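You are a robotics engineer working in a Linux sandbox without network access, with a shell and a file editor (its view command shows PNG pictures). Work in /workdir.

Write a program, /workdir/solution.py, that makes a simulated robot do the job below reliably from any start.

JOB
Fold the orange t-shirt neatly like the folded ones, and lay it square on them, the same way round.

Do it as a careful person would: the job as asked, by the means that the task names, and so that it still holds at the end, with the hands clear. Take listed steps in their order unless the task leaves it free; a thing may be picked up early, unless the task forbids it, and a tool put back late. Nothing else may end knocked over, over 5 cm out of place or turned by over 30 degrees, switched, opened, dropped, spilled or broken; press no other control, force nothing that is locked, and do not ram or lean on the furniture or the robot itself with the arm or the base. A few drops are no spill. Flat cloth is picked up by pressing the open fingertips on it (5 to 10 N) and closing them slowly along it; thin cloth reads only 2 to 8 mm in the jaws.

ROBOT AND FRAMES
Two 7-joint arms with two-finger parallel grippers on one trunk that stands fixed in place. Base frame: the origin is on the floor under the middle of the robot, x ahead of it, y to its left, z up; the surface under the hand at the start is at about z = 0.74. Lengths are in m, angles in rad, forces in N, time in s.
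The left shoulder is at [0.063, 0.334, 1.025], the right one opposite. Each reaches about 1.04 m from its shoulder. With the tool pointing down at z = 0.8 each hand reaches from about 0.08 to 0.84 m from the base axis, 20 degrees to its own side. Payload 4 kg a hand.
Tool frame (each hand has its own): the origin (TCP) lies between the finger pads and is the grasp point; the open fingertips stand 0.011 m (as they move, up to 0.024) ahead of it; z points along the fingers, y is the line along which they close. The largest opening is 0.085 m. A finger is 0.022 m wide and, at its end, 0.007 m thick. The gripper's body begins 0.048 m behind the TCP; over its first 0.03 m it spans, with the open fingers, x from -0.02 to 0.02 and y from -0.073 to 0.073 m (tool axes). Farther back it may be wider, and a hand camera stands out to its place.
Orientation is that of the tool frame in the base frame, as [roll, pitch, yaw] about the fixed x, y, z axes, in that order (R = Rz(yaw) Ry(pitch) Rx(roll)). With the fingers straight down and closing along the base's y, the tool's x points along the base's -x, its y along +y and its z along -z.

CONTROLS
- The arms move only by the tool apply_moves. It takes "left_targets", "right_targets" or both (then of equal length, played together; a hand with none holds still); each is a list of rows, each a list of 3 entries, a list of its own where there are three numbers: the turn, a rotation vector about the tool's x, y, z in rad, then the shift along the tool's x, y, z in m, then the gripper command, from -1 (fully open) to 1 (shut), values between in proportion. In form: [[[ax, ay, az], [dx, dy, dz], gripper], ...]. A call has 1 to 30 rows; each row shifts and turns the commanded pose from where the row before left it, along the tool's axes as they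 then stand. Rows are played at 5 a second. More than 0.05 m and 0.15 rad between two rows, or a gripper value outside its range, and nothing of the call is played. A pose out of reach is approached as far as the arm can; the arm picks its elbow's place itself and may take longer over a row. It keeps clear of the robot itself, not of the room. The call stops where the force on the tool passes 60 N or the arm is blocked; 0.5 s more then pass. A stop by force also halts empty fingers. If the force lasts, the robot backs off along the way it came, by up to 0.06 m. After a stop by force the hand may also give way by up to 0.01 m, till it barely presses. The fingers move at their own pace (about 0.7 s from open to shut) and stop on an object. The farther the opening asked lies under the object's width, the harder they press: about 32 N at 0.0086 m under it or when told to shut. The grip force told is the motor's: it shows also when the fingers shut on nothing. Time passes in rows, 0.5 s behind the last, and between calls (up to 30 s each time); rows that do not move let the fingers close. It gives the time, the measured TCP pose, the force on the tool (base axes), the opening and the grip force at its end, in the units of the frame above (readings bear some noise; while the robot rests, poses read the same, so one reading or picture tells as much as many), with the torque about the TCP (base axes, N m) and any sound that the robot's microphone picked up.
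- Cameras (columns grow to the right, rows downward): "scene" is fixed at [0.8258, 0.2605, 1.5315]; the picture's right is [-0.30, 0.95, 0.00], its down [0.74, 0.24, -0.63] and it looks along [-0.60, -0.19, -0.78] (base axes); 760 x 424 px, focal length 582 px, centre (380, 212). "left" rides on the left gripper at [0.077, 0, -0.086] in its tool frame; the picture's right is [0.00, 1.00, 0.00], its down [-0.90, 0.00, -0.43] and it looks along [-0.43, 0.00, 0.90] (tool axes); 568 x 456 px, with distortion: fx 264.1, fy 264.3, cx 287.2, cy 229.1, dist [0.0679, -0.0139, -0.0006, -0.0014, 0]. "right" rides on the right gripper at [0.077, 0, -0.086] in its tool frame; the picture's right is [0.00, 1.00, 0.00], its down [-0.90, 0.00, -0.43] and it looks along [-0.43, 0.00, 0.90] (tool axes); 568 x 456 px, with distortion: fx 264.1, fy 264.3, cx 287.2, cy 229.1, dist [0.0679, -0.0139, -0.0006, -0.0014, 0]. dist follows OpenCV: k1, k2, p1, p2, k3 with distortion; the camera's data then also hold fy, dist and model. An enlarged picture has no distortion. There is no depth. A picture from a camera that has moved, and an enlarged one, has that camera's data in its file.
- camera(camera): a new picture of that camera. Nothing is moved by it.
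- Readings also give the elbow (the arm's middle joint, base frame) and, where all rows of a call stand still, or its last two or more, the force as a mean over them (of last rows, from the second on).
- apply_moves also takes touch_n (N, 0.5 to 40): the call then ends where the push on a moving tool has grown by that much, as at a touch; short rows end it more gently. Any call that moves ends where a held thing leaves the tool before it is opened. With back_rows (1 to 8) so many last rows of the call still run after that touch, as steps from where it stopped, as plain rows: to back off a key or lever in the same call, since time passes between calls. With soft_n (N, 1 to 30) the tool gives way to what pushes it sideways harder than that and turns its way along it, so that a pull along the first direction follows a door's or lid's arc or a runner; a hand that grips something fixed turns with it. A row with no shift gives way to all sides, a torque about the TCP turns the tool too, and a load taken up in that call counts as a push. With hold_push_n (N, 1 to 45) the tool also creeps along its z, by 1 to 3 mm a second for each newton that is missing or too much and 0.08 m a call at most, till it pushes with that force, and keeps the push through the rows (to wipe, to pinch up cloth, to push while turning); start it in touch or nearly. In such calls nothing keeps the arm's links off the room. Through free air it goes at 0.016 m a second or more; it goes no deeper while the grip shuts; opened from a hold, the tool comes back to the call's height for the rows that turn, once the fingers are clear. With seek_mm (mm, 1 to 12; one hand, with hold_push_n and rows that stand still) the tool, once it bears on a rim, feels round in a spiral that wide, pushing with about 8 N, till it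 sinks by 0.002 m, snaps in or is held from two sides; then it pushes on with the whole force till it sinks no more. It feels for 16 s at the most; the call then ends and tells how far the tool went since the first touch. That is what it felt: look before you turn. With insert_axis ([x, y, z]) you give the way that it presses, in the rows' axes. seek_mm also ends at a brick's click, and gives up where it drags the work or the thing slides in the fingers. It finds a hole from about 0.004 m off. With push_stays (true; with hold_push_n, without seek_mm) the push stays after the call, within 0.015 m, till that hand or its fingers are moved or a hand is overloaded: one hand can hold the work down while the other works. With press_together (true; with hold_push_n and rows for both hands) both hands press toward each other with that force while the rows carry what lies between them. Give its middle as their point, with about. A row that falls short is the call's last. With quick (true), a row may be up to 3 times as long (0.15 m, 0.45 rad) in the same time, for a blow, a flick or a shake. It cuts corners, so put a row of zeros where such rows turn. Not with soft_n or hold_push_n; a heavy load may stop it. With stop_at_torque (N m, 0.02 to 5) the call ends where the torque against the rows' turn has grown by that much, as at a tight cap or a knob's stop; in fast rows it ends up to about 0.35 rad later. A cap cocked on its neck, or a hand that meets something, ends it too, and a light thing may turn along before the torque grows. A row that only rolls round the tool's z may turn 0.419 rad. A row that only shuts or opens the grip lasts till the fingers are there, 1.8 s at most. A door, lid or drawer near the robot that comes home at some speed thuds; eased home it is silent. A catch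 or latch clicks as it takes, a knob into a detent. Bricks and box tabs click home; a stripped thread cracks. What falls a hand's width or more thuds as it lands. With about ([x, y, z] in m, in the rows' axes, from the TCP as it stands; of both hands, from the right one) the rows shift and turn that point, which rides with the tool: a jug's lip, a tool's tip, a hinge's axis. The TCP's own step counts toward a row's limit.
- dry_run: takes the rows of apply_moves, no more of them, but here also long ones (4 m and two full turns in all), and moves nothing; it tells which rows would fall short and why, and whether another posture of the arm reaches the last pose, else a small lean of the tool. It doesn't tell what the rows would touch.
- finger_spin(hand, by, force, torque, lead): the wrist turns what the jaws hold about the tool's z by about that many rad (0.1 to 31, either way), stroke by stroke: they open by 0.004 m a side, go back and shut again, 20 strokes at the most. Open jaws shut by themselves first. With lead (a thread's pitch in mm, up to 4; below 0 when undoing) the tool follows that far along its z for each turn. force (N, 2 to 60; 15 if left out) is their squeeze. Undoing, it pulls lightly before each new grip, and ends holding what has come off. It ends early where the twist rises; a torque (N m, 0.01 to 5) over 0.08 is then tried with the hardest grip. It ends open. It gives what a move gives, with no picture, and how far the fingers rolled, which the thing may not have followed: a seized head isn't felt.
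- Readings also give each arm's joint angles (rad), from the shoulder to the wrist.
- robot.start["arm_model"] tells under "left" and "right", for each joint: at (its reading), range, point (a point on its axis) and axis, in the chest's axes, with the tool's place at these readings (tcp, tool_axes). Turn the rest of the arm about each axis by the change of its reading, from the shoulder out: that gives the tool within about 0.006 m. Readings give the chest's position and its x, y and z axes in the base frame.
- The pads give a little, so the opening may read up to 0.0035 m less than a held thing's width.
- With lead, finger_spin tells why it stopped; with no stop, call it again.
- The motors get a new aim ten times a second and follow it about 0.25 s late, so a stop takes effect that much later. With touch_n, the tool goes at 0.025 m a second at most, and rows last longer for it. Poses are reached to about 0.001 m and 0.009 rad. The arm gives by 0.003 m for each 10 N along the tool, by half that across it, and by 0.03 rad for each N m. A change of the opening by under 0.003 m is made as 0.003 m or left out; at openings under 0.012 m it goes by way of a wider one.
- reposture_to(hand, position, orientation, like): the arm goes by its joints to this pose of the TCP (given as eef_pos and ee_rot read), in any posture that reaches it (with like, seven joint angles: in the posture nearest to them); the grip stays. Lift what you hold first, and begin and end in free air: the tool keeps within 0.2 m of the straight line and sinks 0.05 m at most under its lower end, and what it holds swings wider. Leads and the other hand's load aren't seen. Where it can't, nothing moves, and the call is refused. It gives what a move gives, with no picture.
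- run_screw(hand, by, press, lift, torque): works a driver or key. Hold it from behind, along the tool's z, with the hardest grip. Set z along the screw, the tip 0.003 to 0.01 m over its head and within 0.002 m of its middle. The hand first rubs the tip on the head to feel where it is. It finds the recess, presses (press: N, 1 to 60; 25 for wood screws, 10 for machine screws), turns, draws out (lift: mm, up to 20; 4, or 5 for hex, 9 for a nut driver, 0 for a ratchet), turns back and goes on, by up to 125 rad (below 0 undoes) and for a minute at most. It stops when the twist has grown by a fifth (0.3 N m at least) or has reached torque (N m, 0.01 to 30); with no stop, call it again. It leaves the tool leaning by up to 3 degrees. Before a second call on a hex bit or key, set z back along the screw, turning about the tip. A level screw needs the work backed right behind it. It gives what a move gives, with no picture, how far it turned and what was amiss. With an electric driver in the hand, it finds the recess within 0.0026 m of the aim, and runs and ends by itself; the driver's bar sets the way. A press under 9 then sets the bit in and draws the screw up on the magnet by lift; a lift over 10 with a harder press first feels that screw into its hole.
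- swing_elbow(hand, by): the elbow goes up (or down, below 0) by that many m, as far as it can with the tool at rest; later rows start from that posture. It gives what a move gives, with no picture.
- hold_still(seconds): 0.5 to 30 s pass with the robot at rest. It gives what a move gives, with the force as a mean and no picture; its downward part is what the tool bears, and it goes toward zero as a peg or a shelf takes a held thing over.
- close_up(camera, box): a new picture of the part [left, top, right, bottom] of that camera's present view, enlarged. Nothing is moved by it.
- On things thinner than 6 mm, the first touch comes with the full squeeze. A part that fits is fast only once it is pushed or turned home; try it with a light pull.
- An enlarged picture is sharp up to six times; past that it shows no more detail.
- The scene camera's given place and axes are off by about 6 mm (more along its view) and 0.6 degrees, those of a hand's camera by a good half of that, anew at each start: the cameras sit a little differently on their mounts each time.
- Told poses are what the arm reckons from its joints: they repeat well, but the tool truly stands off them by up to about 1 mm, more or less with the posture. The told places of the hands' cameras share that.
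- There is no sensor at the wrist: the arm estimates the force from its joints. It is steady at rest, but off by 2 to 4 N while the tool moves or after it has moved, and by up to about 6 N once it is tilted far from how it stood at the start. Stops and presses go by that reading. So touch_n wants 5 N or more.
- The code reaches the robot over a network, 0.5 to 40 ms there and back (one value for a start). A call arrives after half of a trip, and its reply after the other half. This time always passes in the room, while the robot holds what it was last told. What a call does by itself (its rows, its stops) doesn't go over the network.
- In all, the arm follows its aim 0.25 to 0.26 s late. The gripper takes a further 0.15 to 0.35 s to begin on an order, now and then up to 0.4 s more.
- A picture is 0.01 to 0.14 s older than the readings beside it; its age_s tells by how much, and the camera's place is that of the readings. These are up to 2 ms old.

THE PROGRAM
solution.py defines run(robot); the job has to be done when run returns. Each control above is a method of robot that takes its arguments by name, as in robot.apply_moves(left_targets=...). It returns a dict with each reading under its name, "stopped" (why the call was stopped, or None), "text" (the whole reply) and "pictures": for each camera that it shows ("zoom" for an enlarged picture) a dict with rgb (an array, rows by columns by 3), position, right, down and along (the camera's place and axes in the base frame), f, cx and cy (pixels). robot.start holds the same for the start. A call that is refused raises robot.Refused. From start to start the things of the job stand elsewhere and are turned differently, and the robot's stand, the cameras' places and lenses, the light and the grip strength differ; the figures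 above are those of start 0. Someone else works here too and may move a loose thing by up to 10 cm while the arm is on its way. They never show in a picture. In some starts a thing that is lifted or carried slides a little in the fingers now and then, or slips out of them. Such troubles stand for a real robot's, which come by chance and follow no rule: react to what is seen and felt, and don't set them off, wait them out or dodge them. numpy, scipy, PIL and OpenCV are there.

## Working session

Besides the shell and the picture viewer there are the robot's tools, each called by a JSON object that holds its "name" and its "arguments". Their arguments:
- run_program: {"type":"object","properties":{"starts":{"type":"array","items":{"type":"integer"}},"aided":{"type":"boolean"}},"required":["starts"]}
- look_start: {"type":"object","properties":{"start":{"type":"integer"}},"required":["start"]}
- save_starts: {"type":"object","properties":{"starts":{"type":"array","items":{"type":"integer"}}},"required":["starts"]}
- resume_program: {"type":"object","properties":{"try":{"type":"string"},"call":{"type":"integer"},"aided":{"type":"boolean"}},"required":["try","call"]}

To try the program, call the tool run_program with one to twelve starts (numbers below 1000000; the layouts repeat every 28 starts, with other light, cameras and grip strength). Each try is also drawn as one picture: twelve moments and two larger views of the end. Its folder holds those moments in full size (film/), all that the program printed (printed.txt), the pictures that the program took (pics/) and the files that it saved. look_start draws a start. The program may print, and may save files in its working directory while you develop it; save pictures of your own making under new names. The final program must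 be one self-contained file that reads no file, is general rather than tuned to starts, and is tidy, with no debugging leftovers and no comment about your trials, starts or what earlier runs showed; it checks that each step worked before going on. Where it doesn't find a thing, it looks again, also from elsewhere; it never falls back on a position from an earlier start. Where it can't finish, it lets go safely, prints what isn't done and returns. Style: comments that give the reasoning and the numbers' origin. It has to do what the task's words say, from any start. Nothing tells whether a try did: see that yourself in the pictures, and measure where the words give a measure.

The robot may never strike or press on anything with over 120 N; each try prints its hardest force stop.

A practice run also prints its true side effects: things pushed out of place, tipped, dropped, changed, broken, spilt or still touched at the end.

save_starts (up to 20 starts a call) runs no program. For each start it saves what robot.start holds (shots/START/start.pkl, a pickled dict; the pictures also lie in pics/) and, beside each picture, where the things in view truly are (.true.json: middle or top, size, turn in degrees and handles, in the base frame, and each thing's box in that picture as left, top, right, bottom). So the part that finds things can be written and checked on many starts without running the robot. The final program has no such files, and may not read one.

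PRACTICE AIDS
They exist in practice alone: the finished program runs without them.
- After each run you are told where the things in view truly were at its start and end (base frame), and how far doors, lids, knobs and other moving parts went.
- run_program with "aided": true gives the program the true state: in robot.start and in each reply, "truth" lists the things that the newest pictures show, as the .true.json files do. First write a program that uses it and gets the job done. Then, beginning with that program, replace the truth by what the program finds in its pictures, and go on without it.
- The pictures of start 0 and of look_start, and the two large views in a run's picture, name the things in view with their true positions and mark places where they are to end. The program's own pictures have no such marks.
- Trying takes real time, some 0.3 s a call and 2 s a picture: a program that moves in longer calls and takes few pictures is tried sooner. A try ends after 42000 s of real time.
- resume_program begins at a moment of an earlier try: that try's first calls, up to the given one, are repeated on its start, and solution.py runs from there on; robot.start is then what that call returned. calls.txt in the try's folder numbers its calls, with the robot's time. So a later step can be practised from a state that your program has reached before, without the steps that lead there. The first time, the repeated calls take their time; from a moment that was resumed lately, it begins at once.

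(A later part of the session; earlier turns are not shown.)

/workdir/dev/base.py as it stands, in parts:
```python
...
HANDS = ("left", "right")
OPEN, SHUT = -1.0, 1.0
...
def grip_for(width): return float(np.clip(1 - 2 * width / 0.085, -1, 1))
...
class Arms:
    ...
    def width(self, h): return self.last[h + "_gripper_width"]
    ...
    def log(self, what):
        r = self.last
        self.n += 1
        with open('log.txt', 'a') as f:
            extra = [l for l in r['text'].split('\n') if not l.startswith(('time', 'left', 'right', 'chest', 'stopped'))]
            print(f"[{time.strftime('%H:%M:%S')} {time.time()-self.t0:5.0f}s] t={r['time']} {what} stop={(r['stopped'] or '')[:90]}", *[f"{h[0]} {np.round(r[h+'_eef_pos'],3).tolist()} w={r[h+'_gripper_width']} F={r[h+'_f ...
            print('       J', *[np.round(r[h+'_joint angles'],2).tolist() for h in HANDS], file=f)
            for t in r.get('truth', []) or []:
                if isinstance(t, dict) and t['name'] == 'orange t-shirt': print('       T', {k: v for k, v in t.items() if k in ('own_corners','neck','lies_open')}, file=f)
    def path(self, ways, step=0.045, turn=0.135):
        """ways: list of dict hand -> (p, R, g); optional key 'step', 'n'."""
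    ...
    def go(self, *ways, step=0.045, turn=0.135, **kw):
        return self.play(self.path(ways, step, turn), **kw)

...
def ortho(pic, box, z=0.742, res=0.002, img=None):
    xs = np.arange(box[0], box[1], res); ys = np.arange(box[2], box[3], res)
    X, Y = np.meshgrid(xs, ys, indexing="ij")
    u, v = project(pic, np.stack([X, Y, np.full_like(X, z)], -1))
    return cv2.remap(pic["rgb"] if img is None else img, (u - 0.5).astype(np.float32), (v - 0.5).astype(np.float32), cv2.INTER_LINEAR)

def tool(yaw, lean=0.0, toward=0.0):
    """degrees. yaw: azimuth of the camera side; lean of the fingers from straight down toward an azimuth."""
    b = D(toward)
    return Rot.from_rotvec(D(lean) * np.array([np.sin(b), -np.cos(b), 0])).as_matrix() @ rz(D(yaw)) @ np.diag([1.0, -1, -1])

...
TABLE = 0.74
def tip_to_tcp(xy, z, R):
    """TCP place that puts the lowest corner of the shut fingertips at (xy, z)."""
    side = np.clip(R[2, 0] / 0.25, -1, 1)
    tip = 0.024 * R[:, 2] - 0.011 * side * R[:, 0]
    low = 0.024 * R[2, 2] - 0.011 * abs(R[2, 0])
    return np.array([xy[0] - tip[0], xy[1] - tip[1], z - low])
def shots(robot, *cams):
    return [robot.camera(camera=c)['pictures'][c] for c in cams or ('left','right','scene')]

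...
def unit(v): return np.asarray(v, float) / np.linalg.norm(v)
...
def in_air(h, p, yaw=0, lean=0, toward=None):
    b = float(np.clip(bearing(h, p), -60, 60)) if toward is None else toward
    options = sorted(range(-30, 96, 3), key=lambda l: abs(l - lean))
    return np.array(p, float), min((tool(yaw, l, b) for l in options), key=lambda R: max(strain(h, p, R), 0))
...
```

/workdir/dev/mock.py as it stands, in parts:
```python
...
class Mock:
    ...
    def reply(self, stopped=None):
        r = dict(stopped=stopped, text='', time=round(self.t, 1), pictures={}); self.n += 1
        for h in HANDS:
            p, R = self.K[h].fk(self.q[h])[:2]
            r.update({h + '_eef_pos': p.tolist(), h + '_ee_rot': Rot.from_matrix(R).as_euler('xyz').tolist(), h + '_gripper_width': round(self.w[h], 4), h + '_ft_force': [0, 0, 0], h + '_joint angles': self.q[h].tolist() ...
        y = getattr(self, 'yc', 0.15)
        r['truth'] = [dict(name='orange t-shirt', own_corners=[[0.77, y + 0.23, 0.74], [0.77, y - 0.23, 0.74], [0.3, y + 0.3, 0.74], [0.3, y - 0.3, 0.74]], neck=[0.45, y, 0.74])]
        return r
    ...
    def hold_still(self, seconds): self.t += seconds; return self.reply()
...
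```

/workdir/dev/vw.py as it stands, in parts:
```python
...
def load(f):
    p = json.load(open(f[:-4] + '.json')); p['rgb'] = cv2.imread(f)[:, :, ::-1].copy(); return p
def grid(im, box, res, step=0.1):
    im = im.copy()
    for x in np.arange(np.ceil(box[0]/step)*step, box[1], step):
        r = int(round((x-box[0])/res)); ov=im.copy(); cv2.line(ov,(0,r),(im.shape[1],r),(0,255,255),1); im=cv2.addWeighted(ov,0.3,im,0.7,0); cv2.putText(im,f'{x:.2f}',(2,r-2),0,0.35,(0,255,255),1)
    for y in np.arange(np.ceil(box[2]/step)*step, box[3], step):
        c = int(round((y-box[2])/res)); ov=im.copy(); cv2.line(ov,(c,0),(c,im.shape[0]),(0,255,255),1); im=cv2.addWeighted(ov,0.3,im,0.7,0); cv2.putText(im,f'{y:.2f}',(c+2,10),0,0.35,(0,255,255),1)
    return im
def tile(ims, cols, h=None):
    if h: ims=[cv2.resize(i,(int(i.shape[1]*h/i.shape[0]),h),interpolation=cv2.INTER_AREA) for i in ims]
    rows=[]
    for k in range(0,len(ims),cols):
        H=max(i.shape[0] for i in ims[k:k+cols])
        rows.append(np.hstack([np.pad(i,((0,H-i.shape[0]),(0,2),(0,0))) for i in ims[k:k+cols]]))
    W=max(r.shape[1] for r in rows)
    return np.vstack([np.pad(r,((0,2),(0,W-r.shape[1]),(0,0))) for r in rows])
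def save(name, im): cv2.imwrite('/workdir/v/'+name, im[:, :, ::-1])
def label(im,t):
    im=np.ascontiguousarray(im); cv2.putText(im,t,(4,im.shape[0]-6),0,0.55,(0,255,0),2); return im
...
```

```bash
cd /workdir; cat dev/e1.py; cat dev/mock.py; cat dev/vw.py; cat dev/lg.sh; cut -c1-600 runs/010_start15/log.txt | grep -v truth | tail -20; cat runs/010_start15/calls.txt | cut -c1-300
```

```text
ORDER = [0, 1, 2, 3, 4, 5, 6, 7, 9, 14, 15, 26]
def look(A, yc):
    A.go(dict(left=([0.30, yc + 0.10, 1.32], tool(0, 26, 0), OPEN), right=(*in_air('right', [0.33, min(yc - 0.28, 0.1), 1.30], 0, 24, 0), OPEN)))
    shots(A.robot)
    A.go(dict(left=(*in_air('left', [0.55, yc + 0.10, 1.2], 0, 12, 0), OPEN)))
    shots(A.robot, 'left')
    A.last = A.robot.hold_still(seconds=0.5); A.log('still')
def release(A, back):
    g = grip_for(0.04)
    A.go({h: (None, None, g) for h in HANDS}, {h: (A.pos(h) + back,) for h in HANDS})
def run(robot):
    A = Arms(robot); s = variant(robot); v = ORDER.index(s); lay = LAY[s]
    k = [0, 4][v % 2]; side_yaw = (v // 2) % 2; drag = [0.03, 0.12, 0.06][v % 3]; zlay = v not in (0, 3, 5, 6)
    print('k', k, 'yaw90', side_yaw, 'drag', drag, 'zlay', zlay)
    n, c = np.array(lay['n']), np.array(lay['c'])
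    a = np.arctan2(*(n - c)[::-1]) - np.arctan2(0.003, 0.154)
    M = rz(a)[:2, :2]
    L, R = n + M @ ([0.47, 0.278] - np.array([0.665, 0.137])), n + M @ ([0.61, -0.05] - np.array([0.665, 0.137]))
    xe = {15: 0.33, 26: 0.32}.get(s, c[0] - 0.26)
    edge = lay['p'][1] + 0.143 + 0.186 * abs(np.sin(D(lay['yaw'] + 90)))
    spots = dict(left=on_table('left', L, 90 * side_yaw), right=on_table('right', R, -90 * side_yaw if s != 15 else 45))
    yaws = dict(left=90 * side_yaw, right=-90 * side_yaw if s != 15 else 45)
    repost(A, 'left', [0.5, c[1] + 0.2, 1.0], tool(yaws['left']))
    repost(A, 'right', [0.5, min(c[1] - 0.25, 0.05), 1.0], tool(yaws['right']))
    w = pinch2(A, spots, k=k)
    if min(w.values()) < 0.0005:
        print('missed', w); shots(robot); return
    def both(x, z, yc, half, lean=0, **kw):
        return dict(left=in_air('left', [x, yc + half, z], yaws['left'], lean), right=in_air('right', [x, yc - half, z], yaws['right'], lean), **kw)
    yc = max(edge + 0.32, 0.1); x0 = max(xe + 0.04, 0.30)
    A.go(both(0.6, 1.05, yc, 0.24, 20), both(x0 + 0.45, 1.34, yc, 0.26, 55), both(x0 + 0.52, 1.30, yc, 0.26, 60))
    shots(robot, 'scene')
    A.go(both(x0 + 0.3, 1.04, yc, 0.26, 25), both(x0 + 0.08, 0.81, yc, 0.26), both(x0, 0.785, yc, 0.26))
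    release(A, [0, 0, 0.12])
    look(A, yc)
    t = truth(A)[0]; hc = sorted([np.array(p[:2]) for p in t['own_corners'][:2]], key=lambda p: -p[1])
    e = unit(hc[0] - hc[1]); u = np.array([e[1], -e[0]])
    L, R = hc[0] - 0.022 * e - 0.022 * u, hc[1] + 0.022 * e - 0.022 * u
    yaws = dict(left=0, right=float(np.clip(bearing('right', R), 0, 45)) if s == 15 else 0)
    w = pinch2(A, dict(left=on_table('left', L, yaws['left']), right=on_table('right', R, yaws['right'])), k=k)
    if min(w.values()) < 0.0005:
        print('missed hem', w); shots(robot); return
    half = 0.205; yc = max(edge + (0.37 if s != 15 else 0.27), 0.1); x0 = max(xe + 0.03, 0.35 if zlay else 0.26)
    A.go(both(0.55, 1.1, yc, half, 20), both(x0 - drag + 0.05, 1.44, yc, half, 50), both(x0 - drag, 1.42, yc, half, 50))
    shots(robot, 'scene')
    if zlay:
        A.go(both(x0 + 0.2 - drag / 2, 1.2, yc, half, 35), both(x0 + 0.41, 1.03, yc, half, 25))
        shots(robot, 'scene')
        A.go(both(x0 + 0.12, 0.785, yc, half))
        release(A, [-0.03, 0, 0.12])
    else:
        A.go(both(x0 + 0.28 - drag / 2, 1.1, yc, half, 35), both(x0 + 0.58, 0.82, yc, half, 25), both(x0 + 0.64, 0.78, yc, half, 25))
        release(A, [-0.04, 0, 0.12])
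    look(A, yc)
"""Kinematics-only stand-in for the robot: catches exceptions and unreachable rows."""
import sys, os, pickle, importlib.util
sys.path.insert(0, '/workdir/dev')
import numpy as np
from scipy.spatial.transform import Rotation as Rot
from base import Kin, HANDS
class Mock:
    class Refused(Exception): pass
    def __init__(self, s):
        self.start = pickle.load(open(f'/workdir/shots/{s}/start.pkl', 'rb'))
        self.K = {h: Kin(self.start, h) for h in HANDS}
        self.q = {h: np.array(self.start[h + '_joint angles']) for h in HANDS}
        self.w = {h: 0.085 for h in HANDS}; self.t = 0; self.n = 0
    def reply(self, stopped=None):
        r = dict(stopped=stopped, text='', time=round(self.t, 1), pictures={}); self.n += 1
        for h in HANDS:
            p, R = self.K[h].fk(self.q[h])[:2]
            r.update({h + '_eef_pos': p.tolist(), h + '_ee_rot': Rot.from_matrix(R).as_euler('xyz').tolist(), h + '_gripper_width': round(self.w[h], 4), h + '_ft_force': [0, 0, 0], h + '_joint angles': self.q[h].tolist()})
        y = getattr(self, 'yc', 0.15)
        r['truth'] = [dict(name='orange t-shirt', own_corners=[[0.77, y + 0.23, 0.74], [0.77, y - 0.23, 0.74], [0.3, y + 0.3, 0.74], [0.3, y - 0.3, 0.74]], neck=[0.45, y, 0.74])]
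        return r
    def apply_moves(self, left_targets=None, right_targets=None, quick=False, **kw):
        n = 0
        for h, rows in zip(HANDS, (left_targets, right_targets)):
            if not rows: continue
            n = len(rows); assert n <= 30
            p, R = self.K[h].fk(self.q[h])[:2]; worst = (0,)
            for i, (a, d, g) in enumerate(rows):
                assert np.linalg.norm(d) <= (0.15 if quick else 0.05) and np.linalg.norm(a) <= (0.45 if quick else 0.15) and -1 <= g <= 1, (a, d, g)
                p = p + R @ d; R = R @ Rot.from_rotvec(a).as_matrix()
                self.q[h], e = self.K[h].ik(p, R, self.q[h], margin=0.0, iters=25)
                if e > worst[0]: worst = (round(e, 3), i, np.round(p, 3), np.round(self.q[h], 2))
                self.w[h] = max(0.003, (1 - g) / 2 * 0.085)
            if worst[0] > 0.003: print('  SHORT call', self.n + 1, h, *worst)
        self.t += 0.2 * n + 0.5
        return self.reply()
    def reposture_to(self, hand, position, orientation, like):
        self.q[hand], e = self.K[hand].ik(np.array(position), Rot.from_euler('xyz', orientation).as_matrix(), like)
        if e > 0.003: print('  SHORT reposture', hand, e)
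        self.t += 4
        return self.reply()
    def camera(self, camera):
        r = self.reply(); r['pictures'] = {camera: self.start['pictures'][camera]}; return r
    def close_up(self, camera, box):
        r = self.reply(); r['pictures'] = {'zoom': self.start['pictures'][camera]}; return r
    def hold_still(self, seconds): self.t += seconds; return self.reply()
if __name__ == '__main__':
    os.makedirs('/tmp/mock', exist_ok=True); os.chdir('/tmp/mock')
    spec = importlib.util.spec_from_file_location('sol', '/workdir/solution.py'); m = importlib.util.module_from_spec(spec); spec.loader.exec_module(m)
    for s in sys.argv[1:]:
        r = Mock(s); r.yc = 0.5 if s == '15' else 0.15; print('start', s); m.run(r); print('  time', round(r.t), 'calls', r.n)
import sys, json, glob, os
sys.path.insert(0, '/workdir/dev')
from base import *
def load(f):
    p = json.load(open(f[:-4] + '.json')); p['rgb'] = cv2.imread(f)[:, :, ::-1].copy(); return p
def grid(im, box, res, step=0.1):
    im = im.copy()
    for x in np.arange(np.ceil(box[0]/step)*step, box[1], step):
        r = int(round((x-box[0])/res)); ov=im.copy(); cv2.line(ov,(0,r),(im.shape[1],r),(0,255,255),1); im=cv2.addWeighted(ov,0.3,im,0.7,0); cv2.putText(im,f'{x:.2f}',(2,r-2),0,0.35,(0,255,255),1)
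    for y in np.arange(np.ceil(box[2]/step)*step, box[3], step):
        c = int(round((y-box[2])/res)); ov=im.copy(); cv2.line(ov,(c,0),(c,im.shape[0]),(0,255,255),1); im=cv2.addWeighted(ov,0.3,im,0.7,0); cv2.putText(im,f'{y:.2f}',(c+2,10),0,0.35,(0,255,255),1)
    return im
def tile(ims, cols, h=None):
    if h: ims=[cv2.resize(i,(int(i.shape[1]*h/i.shape[0]),h),interpolation=cv2.INTER_AREA) for i in ims]
    rows=[]
    for k in range(0,len(ims),cols):
        H=max(i.shape[0] for i in ims[k:k+cols])
        rows.append(np.hstack([np.pad(i,((0,H-i.shape[0]),(0,2),(0,0))) for i in ims[k:k+cols]]))
    W=max(r.shape[1] for r in rows)
    return np.vstack([np.pad(r,((0,2),(0,W-r.shape[1]),(0,0))) for r in rows])
def save(name, im): cv2.imwrite('/workdir/v/'+name, im[:, :, ::-1])
def label(im,t):
    im=np.ascontiguousarray(im); cv2.putText(im,t,(4,im.shape[0]-6),0,0.55,(0,255,0),2); return im
if __name__ == '__main__':
    run = sorted(glob.glob('/workdir/runs/'+sys.argv[1]+'*'))[-1]
    fs = sorted(glob.glob(run+'/pics/*.png'))
    first = int(sys.argv[2]) if len(sys.argv)>2 else 1
    fs = [f for f in fs if int(os.path.basename(f)[:3])>=first]
    cols = int(sys.argv[3]) if len(sys.argv)>3 else 3
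    h = int(sys.argv[4]) if len(sys.argv)>4 else 330
    save('p.jpg', tile([label(load(f)['rgb'], os.path.basename(f)[:-4]) for f in fs], cols, h))
#!/bin/bash
for d in $(ls -d /workdir/runs/$1_* | sort -t t -k3 -n); do echo "== $(basename $d) $(tr '\n' '|' < $d/printed.txt | cut -c1-200)"; grep -v '^   ' $d/log.txt | grep -v repost | sed -e 's/stop= //' -e 's/\[\]//' -e 's/^\[[0-9:]* */[/' | cut -c1-${2:-170}; done
       J [-1.06, -0.21, 0.11, 1.18, -0.09, 1.28, 1.16] [1.17, 0.34, -0.53, 0.73, 0.67, 1.21, -0.74]
       T {'own_corners': [[0.787, 0.826, 0.759], [0.795, 0.389, 0.741], [0.336, 0.264, 0.753], [0.33, 0.789, 0.754]], 'lies_open': 0.61, 'neck': [0.535, 0.537, 0.749]}
[14:51:48  1566s] t=56.9 move stop= l [0.769, 0.703, 1.031] w=0.0 F=[1.0, -1.6, -0.5] r [0.77, 0.293, 1.029] w=0.0 F=[2.3, 0.9, -2.1] []
       J [-0.53, 0.92, -0.17, 0.6, 0.15, 1.1, 0.44] [0.6, 1.09, -0.43, 0.66, 0.68, 0.41, -0.28]
       T {'own_corners': [[0.787, 0.826, 0.759], [0.795, 0.389, 0.741], [0.336, 0.264, 0.753], [0.33, 0.789, 0.754]], 'lies_open': 0.61, 'neck': [0.535, 0.537, 0.749]}
[14:53:01  1638s] t=60.0 move stop= l [0.48, 0.701, 0.785] w=0.0 F=[0.9, -1.0, -0.4] r [0.48, 0.292, 0.784] w=0.0 F=[0.8, -0.5, -0.6] []
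       J [-0.81, 0.88, -0.15, 1.4, 0.15, 0.88, 0.62] [0.84, 1.22, -0.47, 0.71, 0.5, 1.08, -0.38]
       T {'own_corners': [[0.787, 0.826, 0.759], [0.795, 0.389, 0.741], [0.336, 0.264, 0.753], [0.33, 0.789, 0.754]], 'lies_open': 0.61, 'neck': [0.535, 0.537, 0.749]}
[14:54:48  1745s] t=62.7 move stop= l [0.45, 0.701, 0.904] w=0.04 F=[0.1, -1.0, 0.2] r [0.45, 0.291, 0.904] w=0.04 F=[0.2, -0.4, -1.1] []
       J [-0.87, 0.67, -0.18, 1.38, 0.12, 1.1, 0.67] [0.87, 1.06, -0.52, 0.68, 0.49, 1.27, -0.41]
       T {'own_corners': [[0.787, 0.826, 0.759], [0.795, 0.389, 0.741], [0.336, 0.264, 0.753], [0.332, 0.787, 0.758]], 'lies_open': 0.61, 'neck': [0.535, 0.536, 0.749]}
[14:54:59  1756s] t=65.4 move stop= l [0.3, 0.598, 1.32] w=0.0848 F=[0.6, 0.6, -0.4] r [0.331, 0.095, 1.299] w=0.0851 F=[2.6, -0.2, 0.0] []
       J [-1.32, 0.03, -0.12, 1.03, -0.44, 1.87, 1.02] [1.24, 0.36, -0.24, 0.78, 0.73, 1.82, -1.2]
       T {'own_corners': [[0.787, 0.826, 0.759], [0.795, 0.389, 0.741], [0.336, 0.264, 0.753], [0.332, 0.787, 0.758]], 'lies_open': 0.61, 'neck': [0.535, 0.536, 0.749]}
[14:55:11  1768s] t=68.2 move stop= l [0.549, 0.598, 1.202] w=0.0848 F=[1.8, -1.5, 0.8] r [0.331, 0.096, 1.298] w=0.0851 F=[1.2, -0.1, -0.2] []
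       J [-0.69, 0.54, -0.31, 0.66, 0.07, 1.77, 0.45] [1.24, 0.37, -0.24, 0.78, 0.74, 1.83, -1.2]
       T {'own_corners': [[0.787, 0.826, 0.759], [0.795, 0.389, 0.741], [0.336, 0.264, 0.753], [0.332, 0.787, 0.758]], 'lies_open': 0.61, 'neck': [0.535, 0.536, 0.749]}
[14:55:16  1773s] t=69.2 still stop= l [0.549, 0.598, 1.201] w=0.0848 F=[1.7, -1.5, 0.7] r [0.331, 0.096, 1.299] w=0.0851 F=[1.1, 0.1, -0.4] []
       J [-0.69, 0.54, -0.31, 0.66, 0.07, 1.77, 0.45] [1.24, 0.37, -0.24, 0.78, 0.74, 1.83, -1.2]
       T {'own_corners': [[0.787, 0.826, 0.759], [0.795, 0.389, 0.741], [0.336, 0.264, 0.753], [0.332, 0.787, 0.758]], 'lies_open': 0.61, 'neck': [0.535, 0.536, 0.749]}
1 5.3 s reposture_to
2 12.3 s reposture_to
3 14.6 s apply_moves
4 19.3 s apply_moves
5 24.3 s apply_moves
6 24.3 s camera
7 29.8 s apply_moves
8 32.4 s apply_moves
9 36.4 s apply_moves
10 36.4 s camera
11 36.4 s camera
12 36.4 s camera
13 38.3 s apply_moves
14 38.3 s camera
15 39.4 s hold_still
16 44.1 s apply_moves
17 46.5 s apply_moves
18 52.4 s apply_moves
19 52.4 s camera
20 56.9 s apply_moves
21 56.9 s camera
22 60.0 s apply_moves
23 62.7 s apply_moves
24 65.4 s apply_moves
25 65.4 s camera
26 65.4 s camera
27 65.5 s camera
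28 68.2 s apply_moves
29 68.2 s camera
30 69.2 s hold_still
```

```bash
cd /workdir; grep -v '^   ' runs/010_start15/log.txt | cut -c1-400 | sed -n 7,16p; echo; grep -v '^   ' runs/010_start0/log.txt | cut -c1-300; cat runs/010_start0/printed.txt | cut -c1-1500
```

```text
[14:50:08  1465s] t=32.4 move stop= l [0.371, 0.809, 0.904] w=0.0403 F=[1.5, -0.5, -0.1] r [0.371, 0.289, 0.906] w=0.0403 F=[-0.1, 0.2, -1.1] []
[14:50:22  1479s] t=36.4 move stop= l [0.3, 0.649, 1.32] w=0.0851 F=[0.4, 0.7, -0.6] r [0.33, 0.101, 1.3] w=0.0851 F=[0.2, -0.2, -1.5] []
[14:50:33  1490s] t=38.3 move stop= l [0.55, 0.649, 1.201] w=0.0851 F=[0.2, -1.3, 0.9] r [0.33, 0.101, 1.3] w=0.0851 F=[0.2, -0.5, -1.2] []
[14:50:37  1494s] t=39.4 still stop= l [0.55, 0.649, 1.2] w=0.0851 F=[0.7, -1.7, 0.6] r [0.33, 0.101, 1.3] w=0.0851 F=[0.4, -0.1, -0.8] []
[14:50:54  1511s] t=44.1 move stop= l [0.76, 0.806, 0.856] w=0.0397 F=[1.1, -0.7, 1.4] r [0.752, 0.394, 0.86] w=0.0397 F=[2.8, -0.3, -1.7] []
[14:51:03  1520s] t=46.5 move stop= l [0.76, 0.805, 0.818] w=0.0397 F=[1.3, 0.4, -0.3] r [0.753, 0.393, 0.838] w=0.0397 F=[2.0, 0.2, -1.5] []
[14:51:29  1547s] t=52.4 move stop= l [0.24, 0.703, 1.419] w=0.0 F=[0.1, 0.2, -0.2] r [0.241, 0.288, 1.42] w=0.0 F=[2.0, -0.4, -1.4] []
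[14:51:48  1566s] t=56.9 move stop= l [0.769, 0.703, 1.031] w=0.0 F=[1.0, -1.6, -0.5] r [0.77, 0.293, 1.029] w=0.0 F=[2.3, 0.9, -2.1] []
[14:53:01  1638s] t=60.0 move stop= l [0.48, 0.701, 0.785] w=0.0 F=[0.9, -1.0, -0.4] r [0.48, 0.292, 0.784] w=0.0 F=[0.8, -0.5, -0.6] []
[14:54:48  1745s] t=62.7 move stop= l [0.45, 0.701, 0.904] w=0.04 F=[0.1, -1.0, 0.2] r [0.45, 0.291, 0.904] w=0.04 F=[0.2, -0.4, -1.1] []

[14:26:07    24s] t=8.0 repost left [-0.02  0.35 -0.01  1.58  0.    1.21  0.01] 0.0001 stop= l [0.5, 0.334, 1.0] w=0.0852 F=[-0.8, -0.7, 0.7] r [0.531, -0.113, 1.015] w=0.0852 F=[-0.2, -0.2, -0.3] []
[14:26:35    52s] t=17.1 repost right [ 0.45  0.46 -0.01  1.4   0.    1.28 -0.45] 0.0001 stop= l [0.5, 0.334, 1.0] w=0.0852 F=[-0.9, -0.1, 0.7] r [0.5, -0.116, 1.0] w=0.0852 F=[-0.6, -0.2, 0.8] []
[14:26:41    58s] t=18.7 move stop= l [0.469, 0.278, 0.854] w=0.0396 F=[-0.1, -0.4, 1.1] r [0.611, -0.05, 0.855] w=0.0396 F=[1.2, -1.1, 1.4] []
[14:33:28   465s] t=22.4 move stop= l [0.47, 0.278, 0.804] w=0.0064 F=[0.6, -0.5, -1.7] r [0.611, -0.05, 0.805] w=0.004 F=[0.2, -1.3, 0.2] []
[14:40:00   857s] t=27.1 move stop= l [0.821, 0.429, 1.299] w=0.0064 F=[1.8, -2.6, -1.9] r [0.819, -0.092, 1.3] w=0.004 F=[-0.5, 0.7, -1.1] []
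[14:46:39  1256s] t=32.0 move stop= l [0.3, 0.429, 0.785] w=0.0064 F=[0.3, -1.0, 0.7] r [0.302, -0.091, 0.784] w=0.004 F=[0.9, 0.0, -0.3] []
[14:49:26  1423s] t=34.3 move stop= l [0.3, 0.429, 0.906] w=0.0404 F=[0.5, -1.1, -2.1] r [0.303, -0.091, 0.902] w=0.04 F=[-0.6, -0.1, -0.7] []
[14:49:38  1435s] t=37.0 move stop= l [0.3, 0.27, 1.32] w=0.0852 F=[0.5, -1.9, -0.6] r [0.329, -0.113, 1.298] w=0.0848 F=[0.7, -0.1, -0.3] []
[14:49:48  1445s] t=39.1 move stop= l [0.551, 0.269, 1.199] w=0.0852 F=[0.5, 0.2, 0.1] r [0.329, -0.112, 1.298] w=0.0848 F=[1.2, 0.3, -0.5] []
[14:49:52  1449s] t=40.2 still stop= l [0.551, 0.269, 1.2] w=0.0852 F=[0.9, -0.4, 0.0] r [0.33, -0.112, 1.298] w=0.0848 F=[1.2, 0.1, -0.5] []
[14:50:06  1463s] t=44.6 move stop= l [0.689, 0.444, 0.854] w=0.0396 F=[-1.5, -0.2, 0.0] r [0.736, 0.083, 0.859] w=0.0396 F=[-0.6, 0.2, 0.0] []
[14:58:05  1942s] t=52.4 move stop= l [0.688, 0.444, 0.803] w=0.0032 F=[-0.3, -0.1, -1.4] r [0.736, 0.083, 0.806] w=0.004 F=[-0.6, 0.6, -0.3] []
[15:02:35  2212s] t=57.1 move stop= l [0.25, 0.422, 1.421] w=0.0036 F=[2.7, -7.5, -1.0] r [0.249, 0.013, 1.417] w=0.0044 F=[-1.0, 6.6, -0.1] []
[15:07:04  2481s] t=62.2 move stop= l [0.92, 0.418, 0.782] w=0.0036 F=[1.7, -5.9, -1.5] r [0.922, 0.018, 0.784] w=0.0044 F=[-1.3, 5.3, 0.0] []
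[15:08:38  2575s] t=64.8 move stop= l [0.879, 0.418, 0.901] w=0.0404 F=[1.6, -0.4, -0.1] r [0.882, 0.017, 0.905] w=0.04 F=[-1.5, 1.3, -0.3] []
[15:08:56  2593s] t=69.5 move stop= l [0.302, 0.321, 1.32] w=0.0852 F=[1.7, -2.1, -0.7] r [0.33, -0.062, 1.298] w=0.0852 F=[-0.8, 0.4, 0.8] []
[15:09:09  2606s] t=72.3 move stop= l [0.549, 0.32, 1.2] w=0.0852 F=[0.6, -0.4, -0.1] r [0.33, -0.062, 1.298] w=0.0852 F=[0.4, 1.3, 0.5] []
[15:09:14  2611s] t=73.4 still stop= l [0.549, 0.32, 1.201] w=0.0852 F=[0.5, -0.9, -0.4] r [0.33, -0.062, 1.298] w=0.0852 F=[0.3, 1.2, 0.4] []
k 0 yaw90 0 drag 0.03 zlay False
```

View /workdir/v/p.jpg

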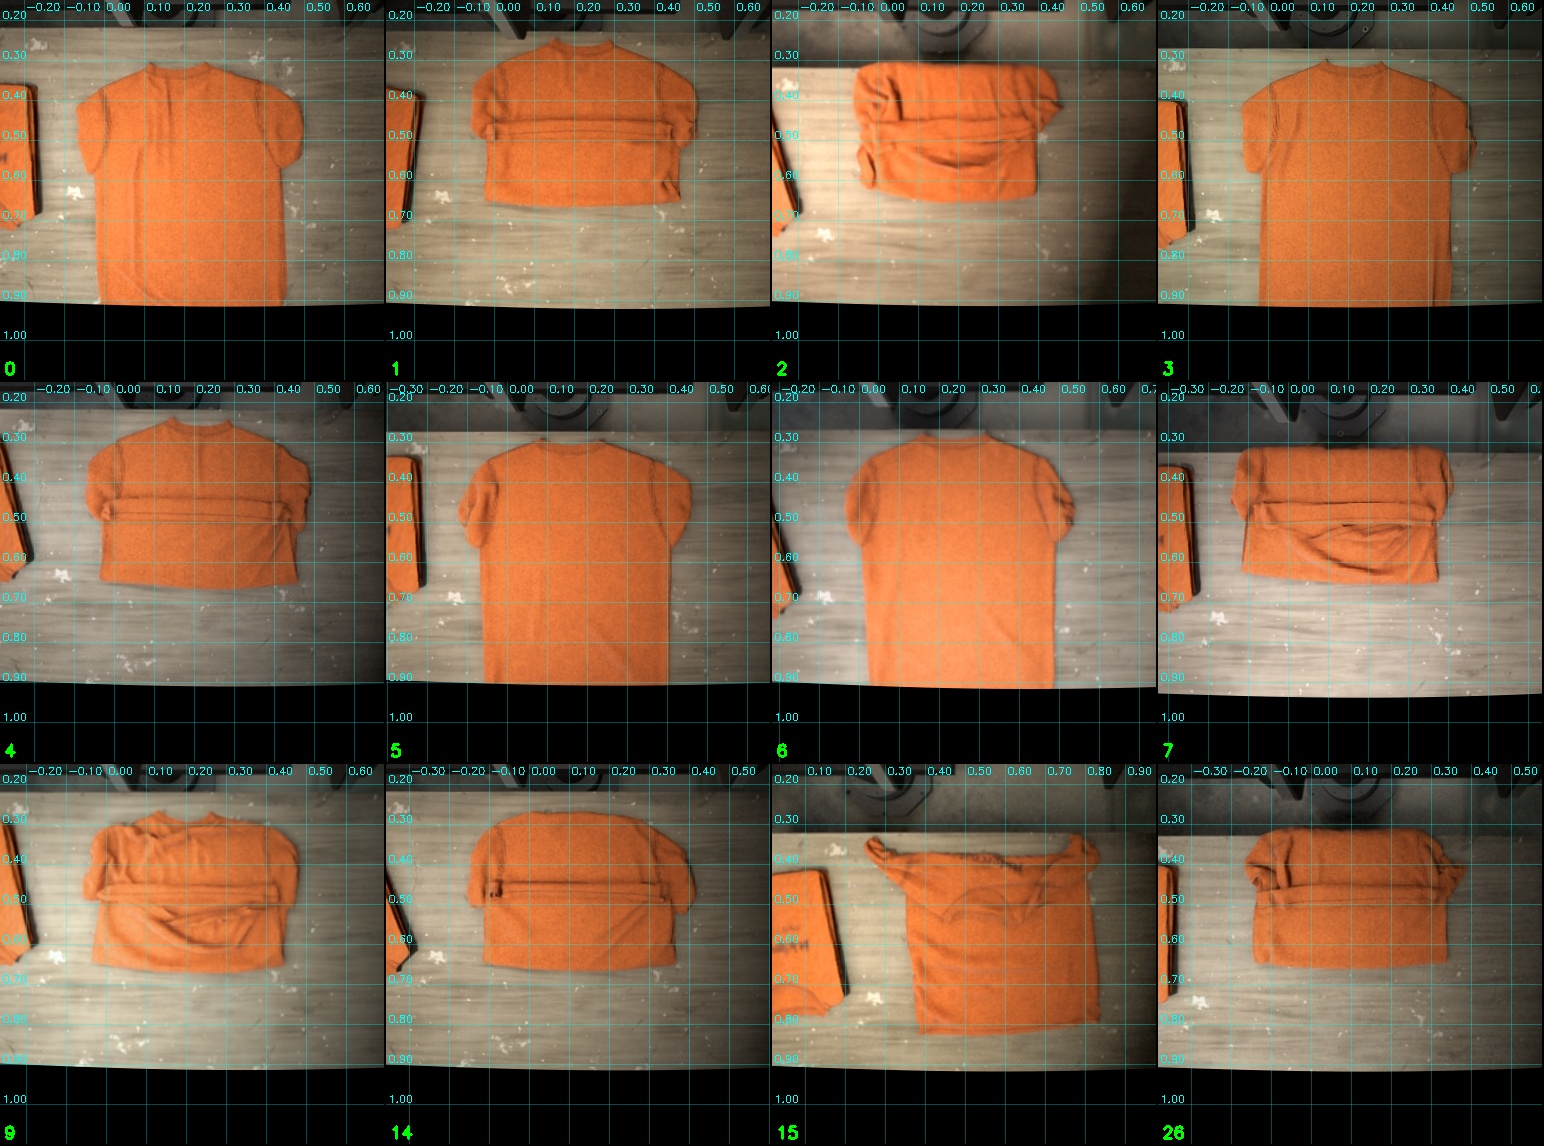

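View /workdir/start0/pics/000_scene.png

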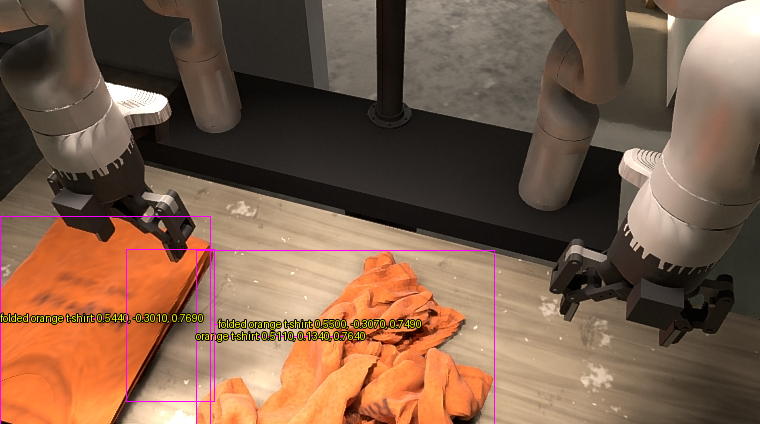

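```bash
cd /workdir; for s in 3 1 4 0; do echo == $s; tail -8 runs/010_start$s/calls.txt; ls runs/010_start$s/pics | grep png | tr '\n' ' '; tail -1 runs/010_start$s/log.txt; done; for d in runs/010_*; do echo $d $(head -1 $d/printed.txt) $(awk '{printf "%s ", $2}' $d/calls.txt); done; cat shots/3/pics/*scene.true.json | head -c 2500
```

```text
== 3
21 73.5 s apply_moves
22 78.2 s apply_moves
23 78.2 s camera
24 78.3 s camera
25 78.3 s camera
26 81.6 s apply_moves
27 81.7 s camera
28 82.7 s hold_still
000_left.png 000_right.png 000_scene.png 009_scene.png 014_left.png 015_right.png 016_scene.png 018_left.png 026_scene.png 031_left.png 032_right.png 033_scene.png 035_left.png        T {'own_corners': [[0.984, 0.434, 0.745], [0.978, -0.004, 0.744], [0.451, 0.009, 0.741], [0.472, 0.475, 0.741]], 'lies_open': 0.93, 'neck': [0.316, 0.213, 0.742]}
== 1
23 67.5 s apply_moves
24 70.2 s apply_moves
25 70.2 s camera
26 70.2 s camera
27 70.2 s camera
28 72.1 s apply_moves
29 72.1 s camera
30 73.2 s hold_still
000_left.png 000_right.png 000_scene.png 009_scene.png 014_left.png 015_right.png 016_scene.png 018_left.png 025_scene.png 027_scene.png 032_left.png 033_right.png 034_scene.png 036_left.png        T {'own_corners': [[0.489, 0.426, 0.762], [0.479, 0.005, 0.758], [0.41, -0.001, 0.741], [0.415, 0.461, 0.741]], 'lies_open': 0.55, 'neck': [0.257, 0.214, 0.742]}
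== 4
23 67.9 s apply_moves
24 70.7 s apply_moves
25 70.7 s camera
26 70.7 s camera
27 70.7 s camera
28 73.4 s apply_moves
29 73.4 s camera
30 74.5 s hold_still
000_left.png 000_right.png 000_scene.png 009_scene.png 014_left.png 015_right.png 016_scene.png 018_left.png 026_scene.png 028_scene.png 033_left.png 034_right.png 035_scene.png 037_left.png        T {'own_corners': [[0.489, 0.42, 0.767], [0.484, -0.011, 0.759], [0.4, -0.003, 0.741], [0.436, 0.444, 0.741]], 'lies_open': 0.55, 'neck': [0.262, 0.209, 0.744]}
== 0
21 64.8 s apply_moves
22 69.5 s apply_moves
23 69.5 s camera
24 69.6 s camera
25 69.6 s camera
26 72.3 s apply_moves
27 72.4 s camera
28 73.4 s hold_still
000_left.png 000_right.png 000_scene.png 009_scene.png 014_left.png 015_right.png 016_scene.png 018_left.png 025_scene.png 031_left.png 032_right.png 033_scene.png 035_left.png        T {'own_corners': [[0.963, 0.431, 0.766], [0.965, 0.036, 0.742], [0.465, -0.012, 0.741], [0.443, 0.454, 0.741]], 'lies_open': 0.89, 'neck': [0.326, 0.176, 0.742]}
runs/010_start0 k 0 yaw90 0 drag 0.03 zlay False 8.0 17.1 18.7 22.4 27.1 27.1 32.0 34.3 37.0 37.1 37.1 37.1 39.1 39.1 40.2 44.6 52.4 57.1 57.2 62.2 64.8 69.5 69.5 69.6 69.6 72.3 72.4 73.4
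runs/010_start1 k 4 yaw90 0 drag 0.12 zlay True 8.4 17.4 18.7 23.1 27.4 27.4 32.3 34.4 37.0 37.0 37.1 37.1 39.4 39.4 40.4 44.7 54.0 58.7 58.7 62.4 62.4 64.8 67.5 70.2 70.2 70.2 70.2 72.1 72.1 73.2
runs/010_start14 k 4 yaw90 0 drag 0.03 zlay True 8.7 16.9 18.5 27.1 31.4 31.4 35.8 37.7 40.2 40.2 40.2 40.2 42.2 42.2 43.2 46.9 55.2 59.8 59.8 63.5 63.5 66.0 68.6 71.1 71.1 71.2 71.2 73.1 73.1 74.2
runs/010_start15 k 0 yaw90 1 drag 0.12 zlay True 5.3 12.3 14.6 19.3 24.3 24.3 29.8 32.4 36.4 36.4 36.4 36.4 38.3 38.3 39.4 44.1 46.5 52.4 52.4 56.9 56.9 60.0 62.7 65.4 65.4 65.4 65.5 68.2 68.2 69.2
runs/010_start2 k 0 yaw90 1 drag 0.06 zlay True 13.4 26.7 28.5 35.5 40.1 40.2 45.3 47.2 50.3 50.3 50.4 50.4 52.3 52.4 53.4 57.6 60.5 65.1 65.1 68.6 68.7 71.0 74.6 77.3 77.3 77.3 77.4 79.5 79.5 80.5
runs/010_start26 k 4 yaw90 1 drag 0.06 zlay True 13.6 26.0 27.7 32.0 36.9 36.9 41.4 43.3 46.5 46.5 46.5 46.5 48.6 48.6 49.7 54.0 63.2 67.9 67.9 71.5 71.5 73.8 75.8 78.5 78.5 78.5 78.6 80.5 80.5 81.5
runs/010_start3 k 4 yaw90 1 drag 0.03 zlay False 12.2 25.6 27.1 31.1 35.1 35.2 39.3 41.5 44.6 44.6 44.7 44.7 47.4 47.4 48.5 52.1 60.7 66.2 66.2 71.2 73.5 78.2 78.2 78.3 78.3 81.6 81.7 82.7
runs/010_start4 k 0 yaw90 0 drag 0.12 zlay True 7.7 16.3 17.9 25.3 29.7 29.7 34.0 36.0 38.5 38.5 38.5 38.5 41.2 41.2 42.2 46.6 53.6 59.1 59.2 62.9 63.0 65.3 67.9 70.7 70.7 70.7 70.7 73.4 73.4 74.5
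runs/010_start5 k 4 yaw90 0 drag 0.06 zlay False 8.7 17.7 20.0 24.9 29.0 29.0 33.4 35.3 38.0 38.0 38.1 38.1 40.1 40.1 41.1 45.5 49.7 54.6 54.6 60.0 62.6 67.3 67.4 67.4 67.5 69.5 69.6 70.6
runs/010_start6 k 0 yaw90 1 drag 0.03 zlay False 4.2 17.7 19.2 23.1 27.3 27.4 31.5 33.5 36.6 36.6 36.7 36.7 38.6 38.7 39.7 43.2 50.1 54.7 54.7 60.8 63.5 68.2 68.2 68.3 68.3 70.3 70.4 71.4
runs/010_start7 k 4 yaw90 1 drag 0.12 zlay True 13.4 26.7 28.4 36.7 41.3 41.4 45.5 47.8 51.1 51.1 51.2 51.2 53.2 53.2 54.2 57.9 66.4 71.2 71.2 75.0 75.1 77.4 79.3 82.8 82.9 82.9 82.9 85.6 85.7 86.7
runs/010_start9 k 0 yaw90 0 drag 0.06 zlay True 8.4 17.2 19.3 27.1 31.9 31.9 36.9 38.9 41.4 41.4 41.5 41.5 44.2 44.2 45.2 49.5 56.5 61.8 61.8 65.8 65.8 68.1 70.8 74.0 74.0 74.1 74.1 76.8 76.8 77.8
{"time_s": 0.0, "things": [{"name": "orange t-shirt", "centre": [0.537, 0.101, 0.764], "corners": [[0.718, 0.151, 0.743], [0.494, 0.285, 0.742], [0.309, 0.09, 0.746], [0.612, -0.116, 0.743]], "top_z": 0.823, "own_corners": [[0.396, 0.212, 0.742], [0.325, 0.129, 0.755], [0.567, -0.093, 0.741], [0.478, 0.197, 0.775]], "lies_open": 0.27, "neck": [0.69, 0.081, 0.742], "box": [336, 240, 570, 424]}, {"name": "folded orange t-shirt", "centre": [0.581, -0.318, 0.769], "size": [0.286, 0.372, 0.02], "yaw": -87.0, "tilt": 0, "foot_top_z": [0.76, 0.779], "box": [0, 341, 191, 424]}, {"name": "folded orange t-shirt", "centre": [0.586, -0.323, 0.749], "size": [0.286, 0.372, 0.02], "yaw": -89.0, "tilt": 0, "foot_top_z": [0.736, 0.762], "box": [177, 349, 190, 416]}]}
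```

```bash
cd /workdir; cat > /tmp/a.py <<'E'
import sys; sys.path.insert(0,'/workdir/dev')
from vw import *
ims=[]
for s in (3,1):
    fs=sorted(glob.glob(f'/workdir/runs/010_start{s}/pics/*left.png'))
    box=(0.2,1.05,-0.55,0.6)
    for f in fs[-2:]:
        ims.append(label(grid(ortho(load(f),box,res=0.0015),box,0.0015),f[-25:]))
save('p.jpg',tile(ims,2))
E
python3 /tmp/a.py
```

```text
(no output)
```

View /workdir/v/p.jpg

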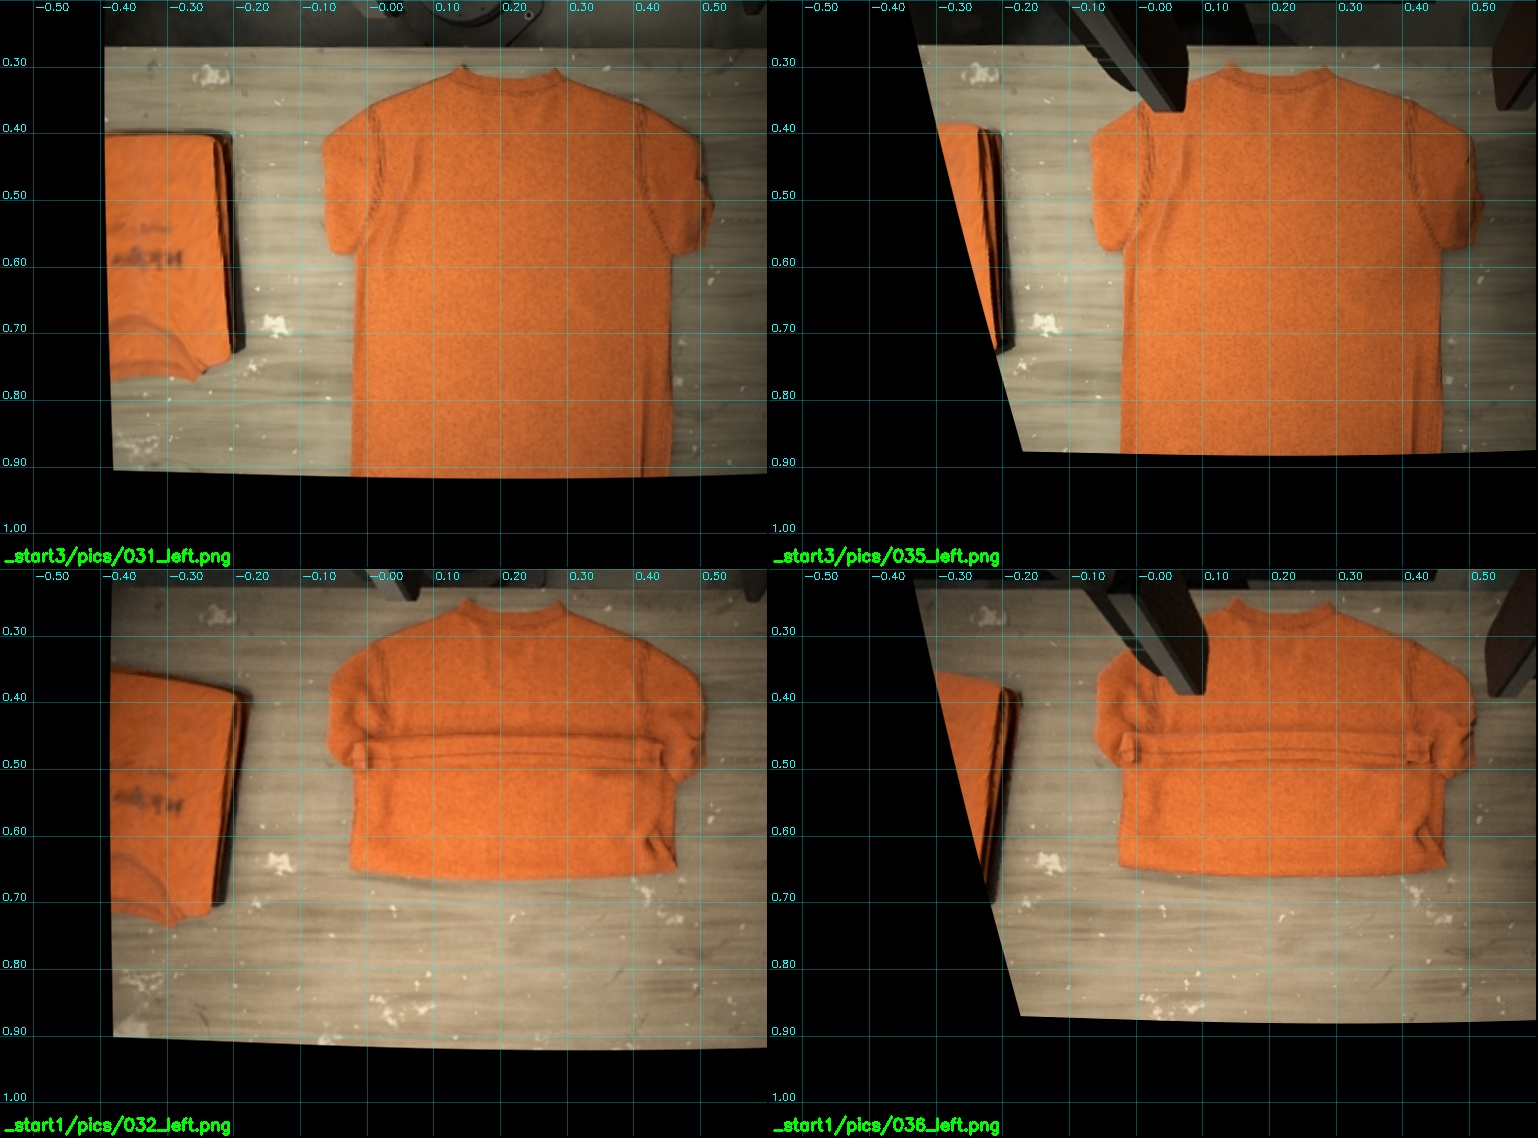

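```bash
cd /workdir; python3 - <<'E'
import re
s=open('dev/base.py').read()
s=s.replace("""extra = [l for l in r['text'].split('\\n') if not l.startswith(('time', 'left', 'right', 'chest', 'stopped'))]""","""extra = [l for l in r['text'].split('\\n') if not l.startswith(('time:', 'left_', 'right_', 'chest'))]""")
s+='''
def pinch3(A, spots, opening=0.04, layers=2, lift=0.03, z=TABLE, hover=0.05, split=False, n=6):
    g = grip_for(opening); depth = 0.004 - 0.001 * layers
    at = lambda dz, gg=None, side=0, **kw: dict({h: (tip_to_tcp(xy, z + dz, R) + side * unit(R[:, 0] * [1, 1, 0]), R, gg) for h, (xy, R) in spots.items()}, **kw)
    A.go(at(hover + 0.05, g), at(hover, g))
    down = [at(0.01 - depth), at(-depth)]
    if split: A.go(*down); down = []
    close = [at(-depth, grip_for(opening * max(0, 1 - (i + 1) / 3)), side=0.0005 * (-1) ** i) for i in range(n)]
    A.go(*down, *close, at(lift, step=0.025))
    return {h: A.width(h) for h in spots}
def look2(A, yc):
    A.go(dict(left=([0.30, yc + 0.10, 1.32], tool(0, 26, 0), OPEN), right=(*in_air('right', [0.33, min(yc - 0.35, 0.1), 1.30], 0, 24, 0), OPEN)))
    shots(A.robot)
    A.last = A.robot.hold_still(seconds=0.5); A.log('still')
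'''
open('dev/base.py','w').write(s)
E
cat > dev/e2.py <<'E'
def arc(h, p0, p1, R0, R1, k=0.85, n=8, z1=0.02):
    p0, p1 = np.array(p0), np.array(p1); d = np.linalg.norm(p1 - p0) / 2
    sl = Slerp([0, 1], Rot.from_matrix([R0, R1])); out = []
    for t in np.linspace(0, 1, n + 1)[1:]:
        R = sl(t).as_matrix(); s = (1 - np.cos(np.pi * t)) / 2
        out.append({h: (tip_to_tcp(p0 + s * (p1 - p0), TABLE + z1 * t + k * d * np.sin(np.pi * t), R), R)})
    return out
def run(robot):
    A = Arms(robot)
    A.go(dict(left=([0.47, 0.48, 1.0], tool(90)), right=([0.46, -0.05, 1.0], tool(-90))))
    P = dict(left=(0.47, 0.487), right=(0.46, -0.047)); Q = dict(left=(0.47, 0.233), right=(0.46, 0.207))
    R0 = dict(left=tool(90, -25, 90), right=tool(-90, 0, -90)); R1 = dict(left=tool(90, 30, 90), right=tool(-90, 0, -90))
    w = pinch3(A, {h: (P[h], R0[h]) for h in HANDS}, split=True)
    for h in HANDS:
        ways = arc(h, P[h], Q[h], R0[h], R1[h])
        A.go(*ways); shots(robot, 'scene')
        p = ways[-1][h][0]; out = unit(np.r_[np.subtract(Q[h], P[h]), 0])
        A.go({h: (p + [0, 0, 0.001], None, grip_for(0.035))}, {h: (p + [0, 0, 0.002],)}, {h: (p + [0, 0, 0.003],)}, {h: (p + 0.01 * out + [0, 0, 0.01],)}, {h: (p + 0.02 * out + [0, 0, 0.08],)}, {h: (p - 0.15 * out + [0, 0, 0.2], R0[h])})
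        shots(robot, 'scene')
    look2(A, 0.22)
E
cat dev/base.py dev/e2.py > solution.py; python3 dev/mock.py 1
```

```text
start 1
  SHORT call 1 left 0.161 11 [0.47  0.48  1.001] [-0.85  1.3  -2.23  2.08  1.17  2.04  3.05]
  SHORT call 1 right 0.018 11 [ 0.459 -0.05   0.999] [ 0.04  1.27 -2.04  1.45  1.32  2.04  3.05]
  SHORT call 2 left 0.191 6 [0.47  0.487 0.816] [-0.92  1.79 -2.3   2.26  1.39  2.04  3.05]
  SHORT call 3 left 0.2 4 [0.47  0.487 0.764] [-0.91  1.86 -2.19  2.32  1.51  2.04  3.05]
  SHORT call 4 left 0.2 7 [0.47  0.488 0.764] [-0.91  1.86 -2.19  2.32  1.51  2.04  3.05]
  SHORT call 5 left 0.172 2 [0.47  0.474 0.81 ] [-0.88  1.75 -2.19  2.28  1.44  2.04  3.05]
  SHORT call 7 left 0.117 13 [0.47  0.381 0.986] [-0.76  1.58 -2.56  1.98  1.14  2.04  3.05]
  SHORT call 9 right 0.045 12 [0.46  0.207 0.784] [ 0.54  1.6  -1.84  1.04  1.8   1.75  3.05]
  SHORT call 11 right 0.024 10 [0.46  0.057 0.984] [ 0.29  1.32 -2.01  1.25  1.48  2.04  3.05]
  SHORT call 13 left 0.27 13 [0.307 0.32  1.298] [ 0.06  0.6  -2.97  2.24  0.17  2.04  3.05]
  SHORT call 13 right 0.3 14 [ 0.33 -0.13  1.3 ] [ 0.31  0.63 -2.51  2.21  0.7   2.04  3.05]
  time 26 calls 17
```

```bash
cd /workdir; python3 - <<'E'
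s=open('dev/mock.py').read()
s=s.replace("""        self.w = {h: 0.085""","""        if os.environ.get('FROM'):
            l = [x for x in open('/workdir/runs/' + os.environ['FROM'] + '/log.txt') if x.strip().startswith('J ')][-1]
            a, b = eval(l.strip()[2:].replace('] [', '], ['))
            self.q = dict(left=np.array(a), right=np.array(b))
        self.w = {h: 0.085""")
s=s.replace("self.t = 0; self.n = 0","self.t = 0; self.n = 0\n        if os.environ.get('FROM'): self.start = dict(self.start, **{k: v for k, v in self.reply().items() if k != 'pictures'})")
open('dev/mock.py','w').write(s)
E
FROM=010_start1 python3 dev/mock.py 1
```

```text
start 1
  time 24 calls 18
```

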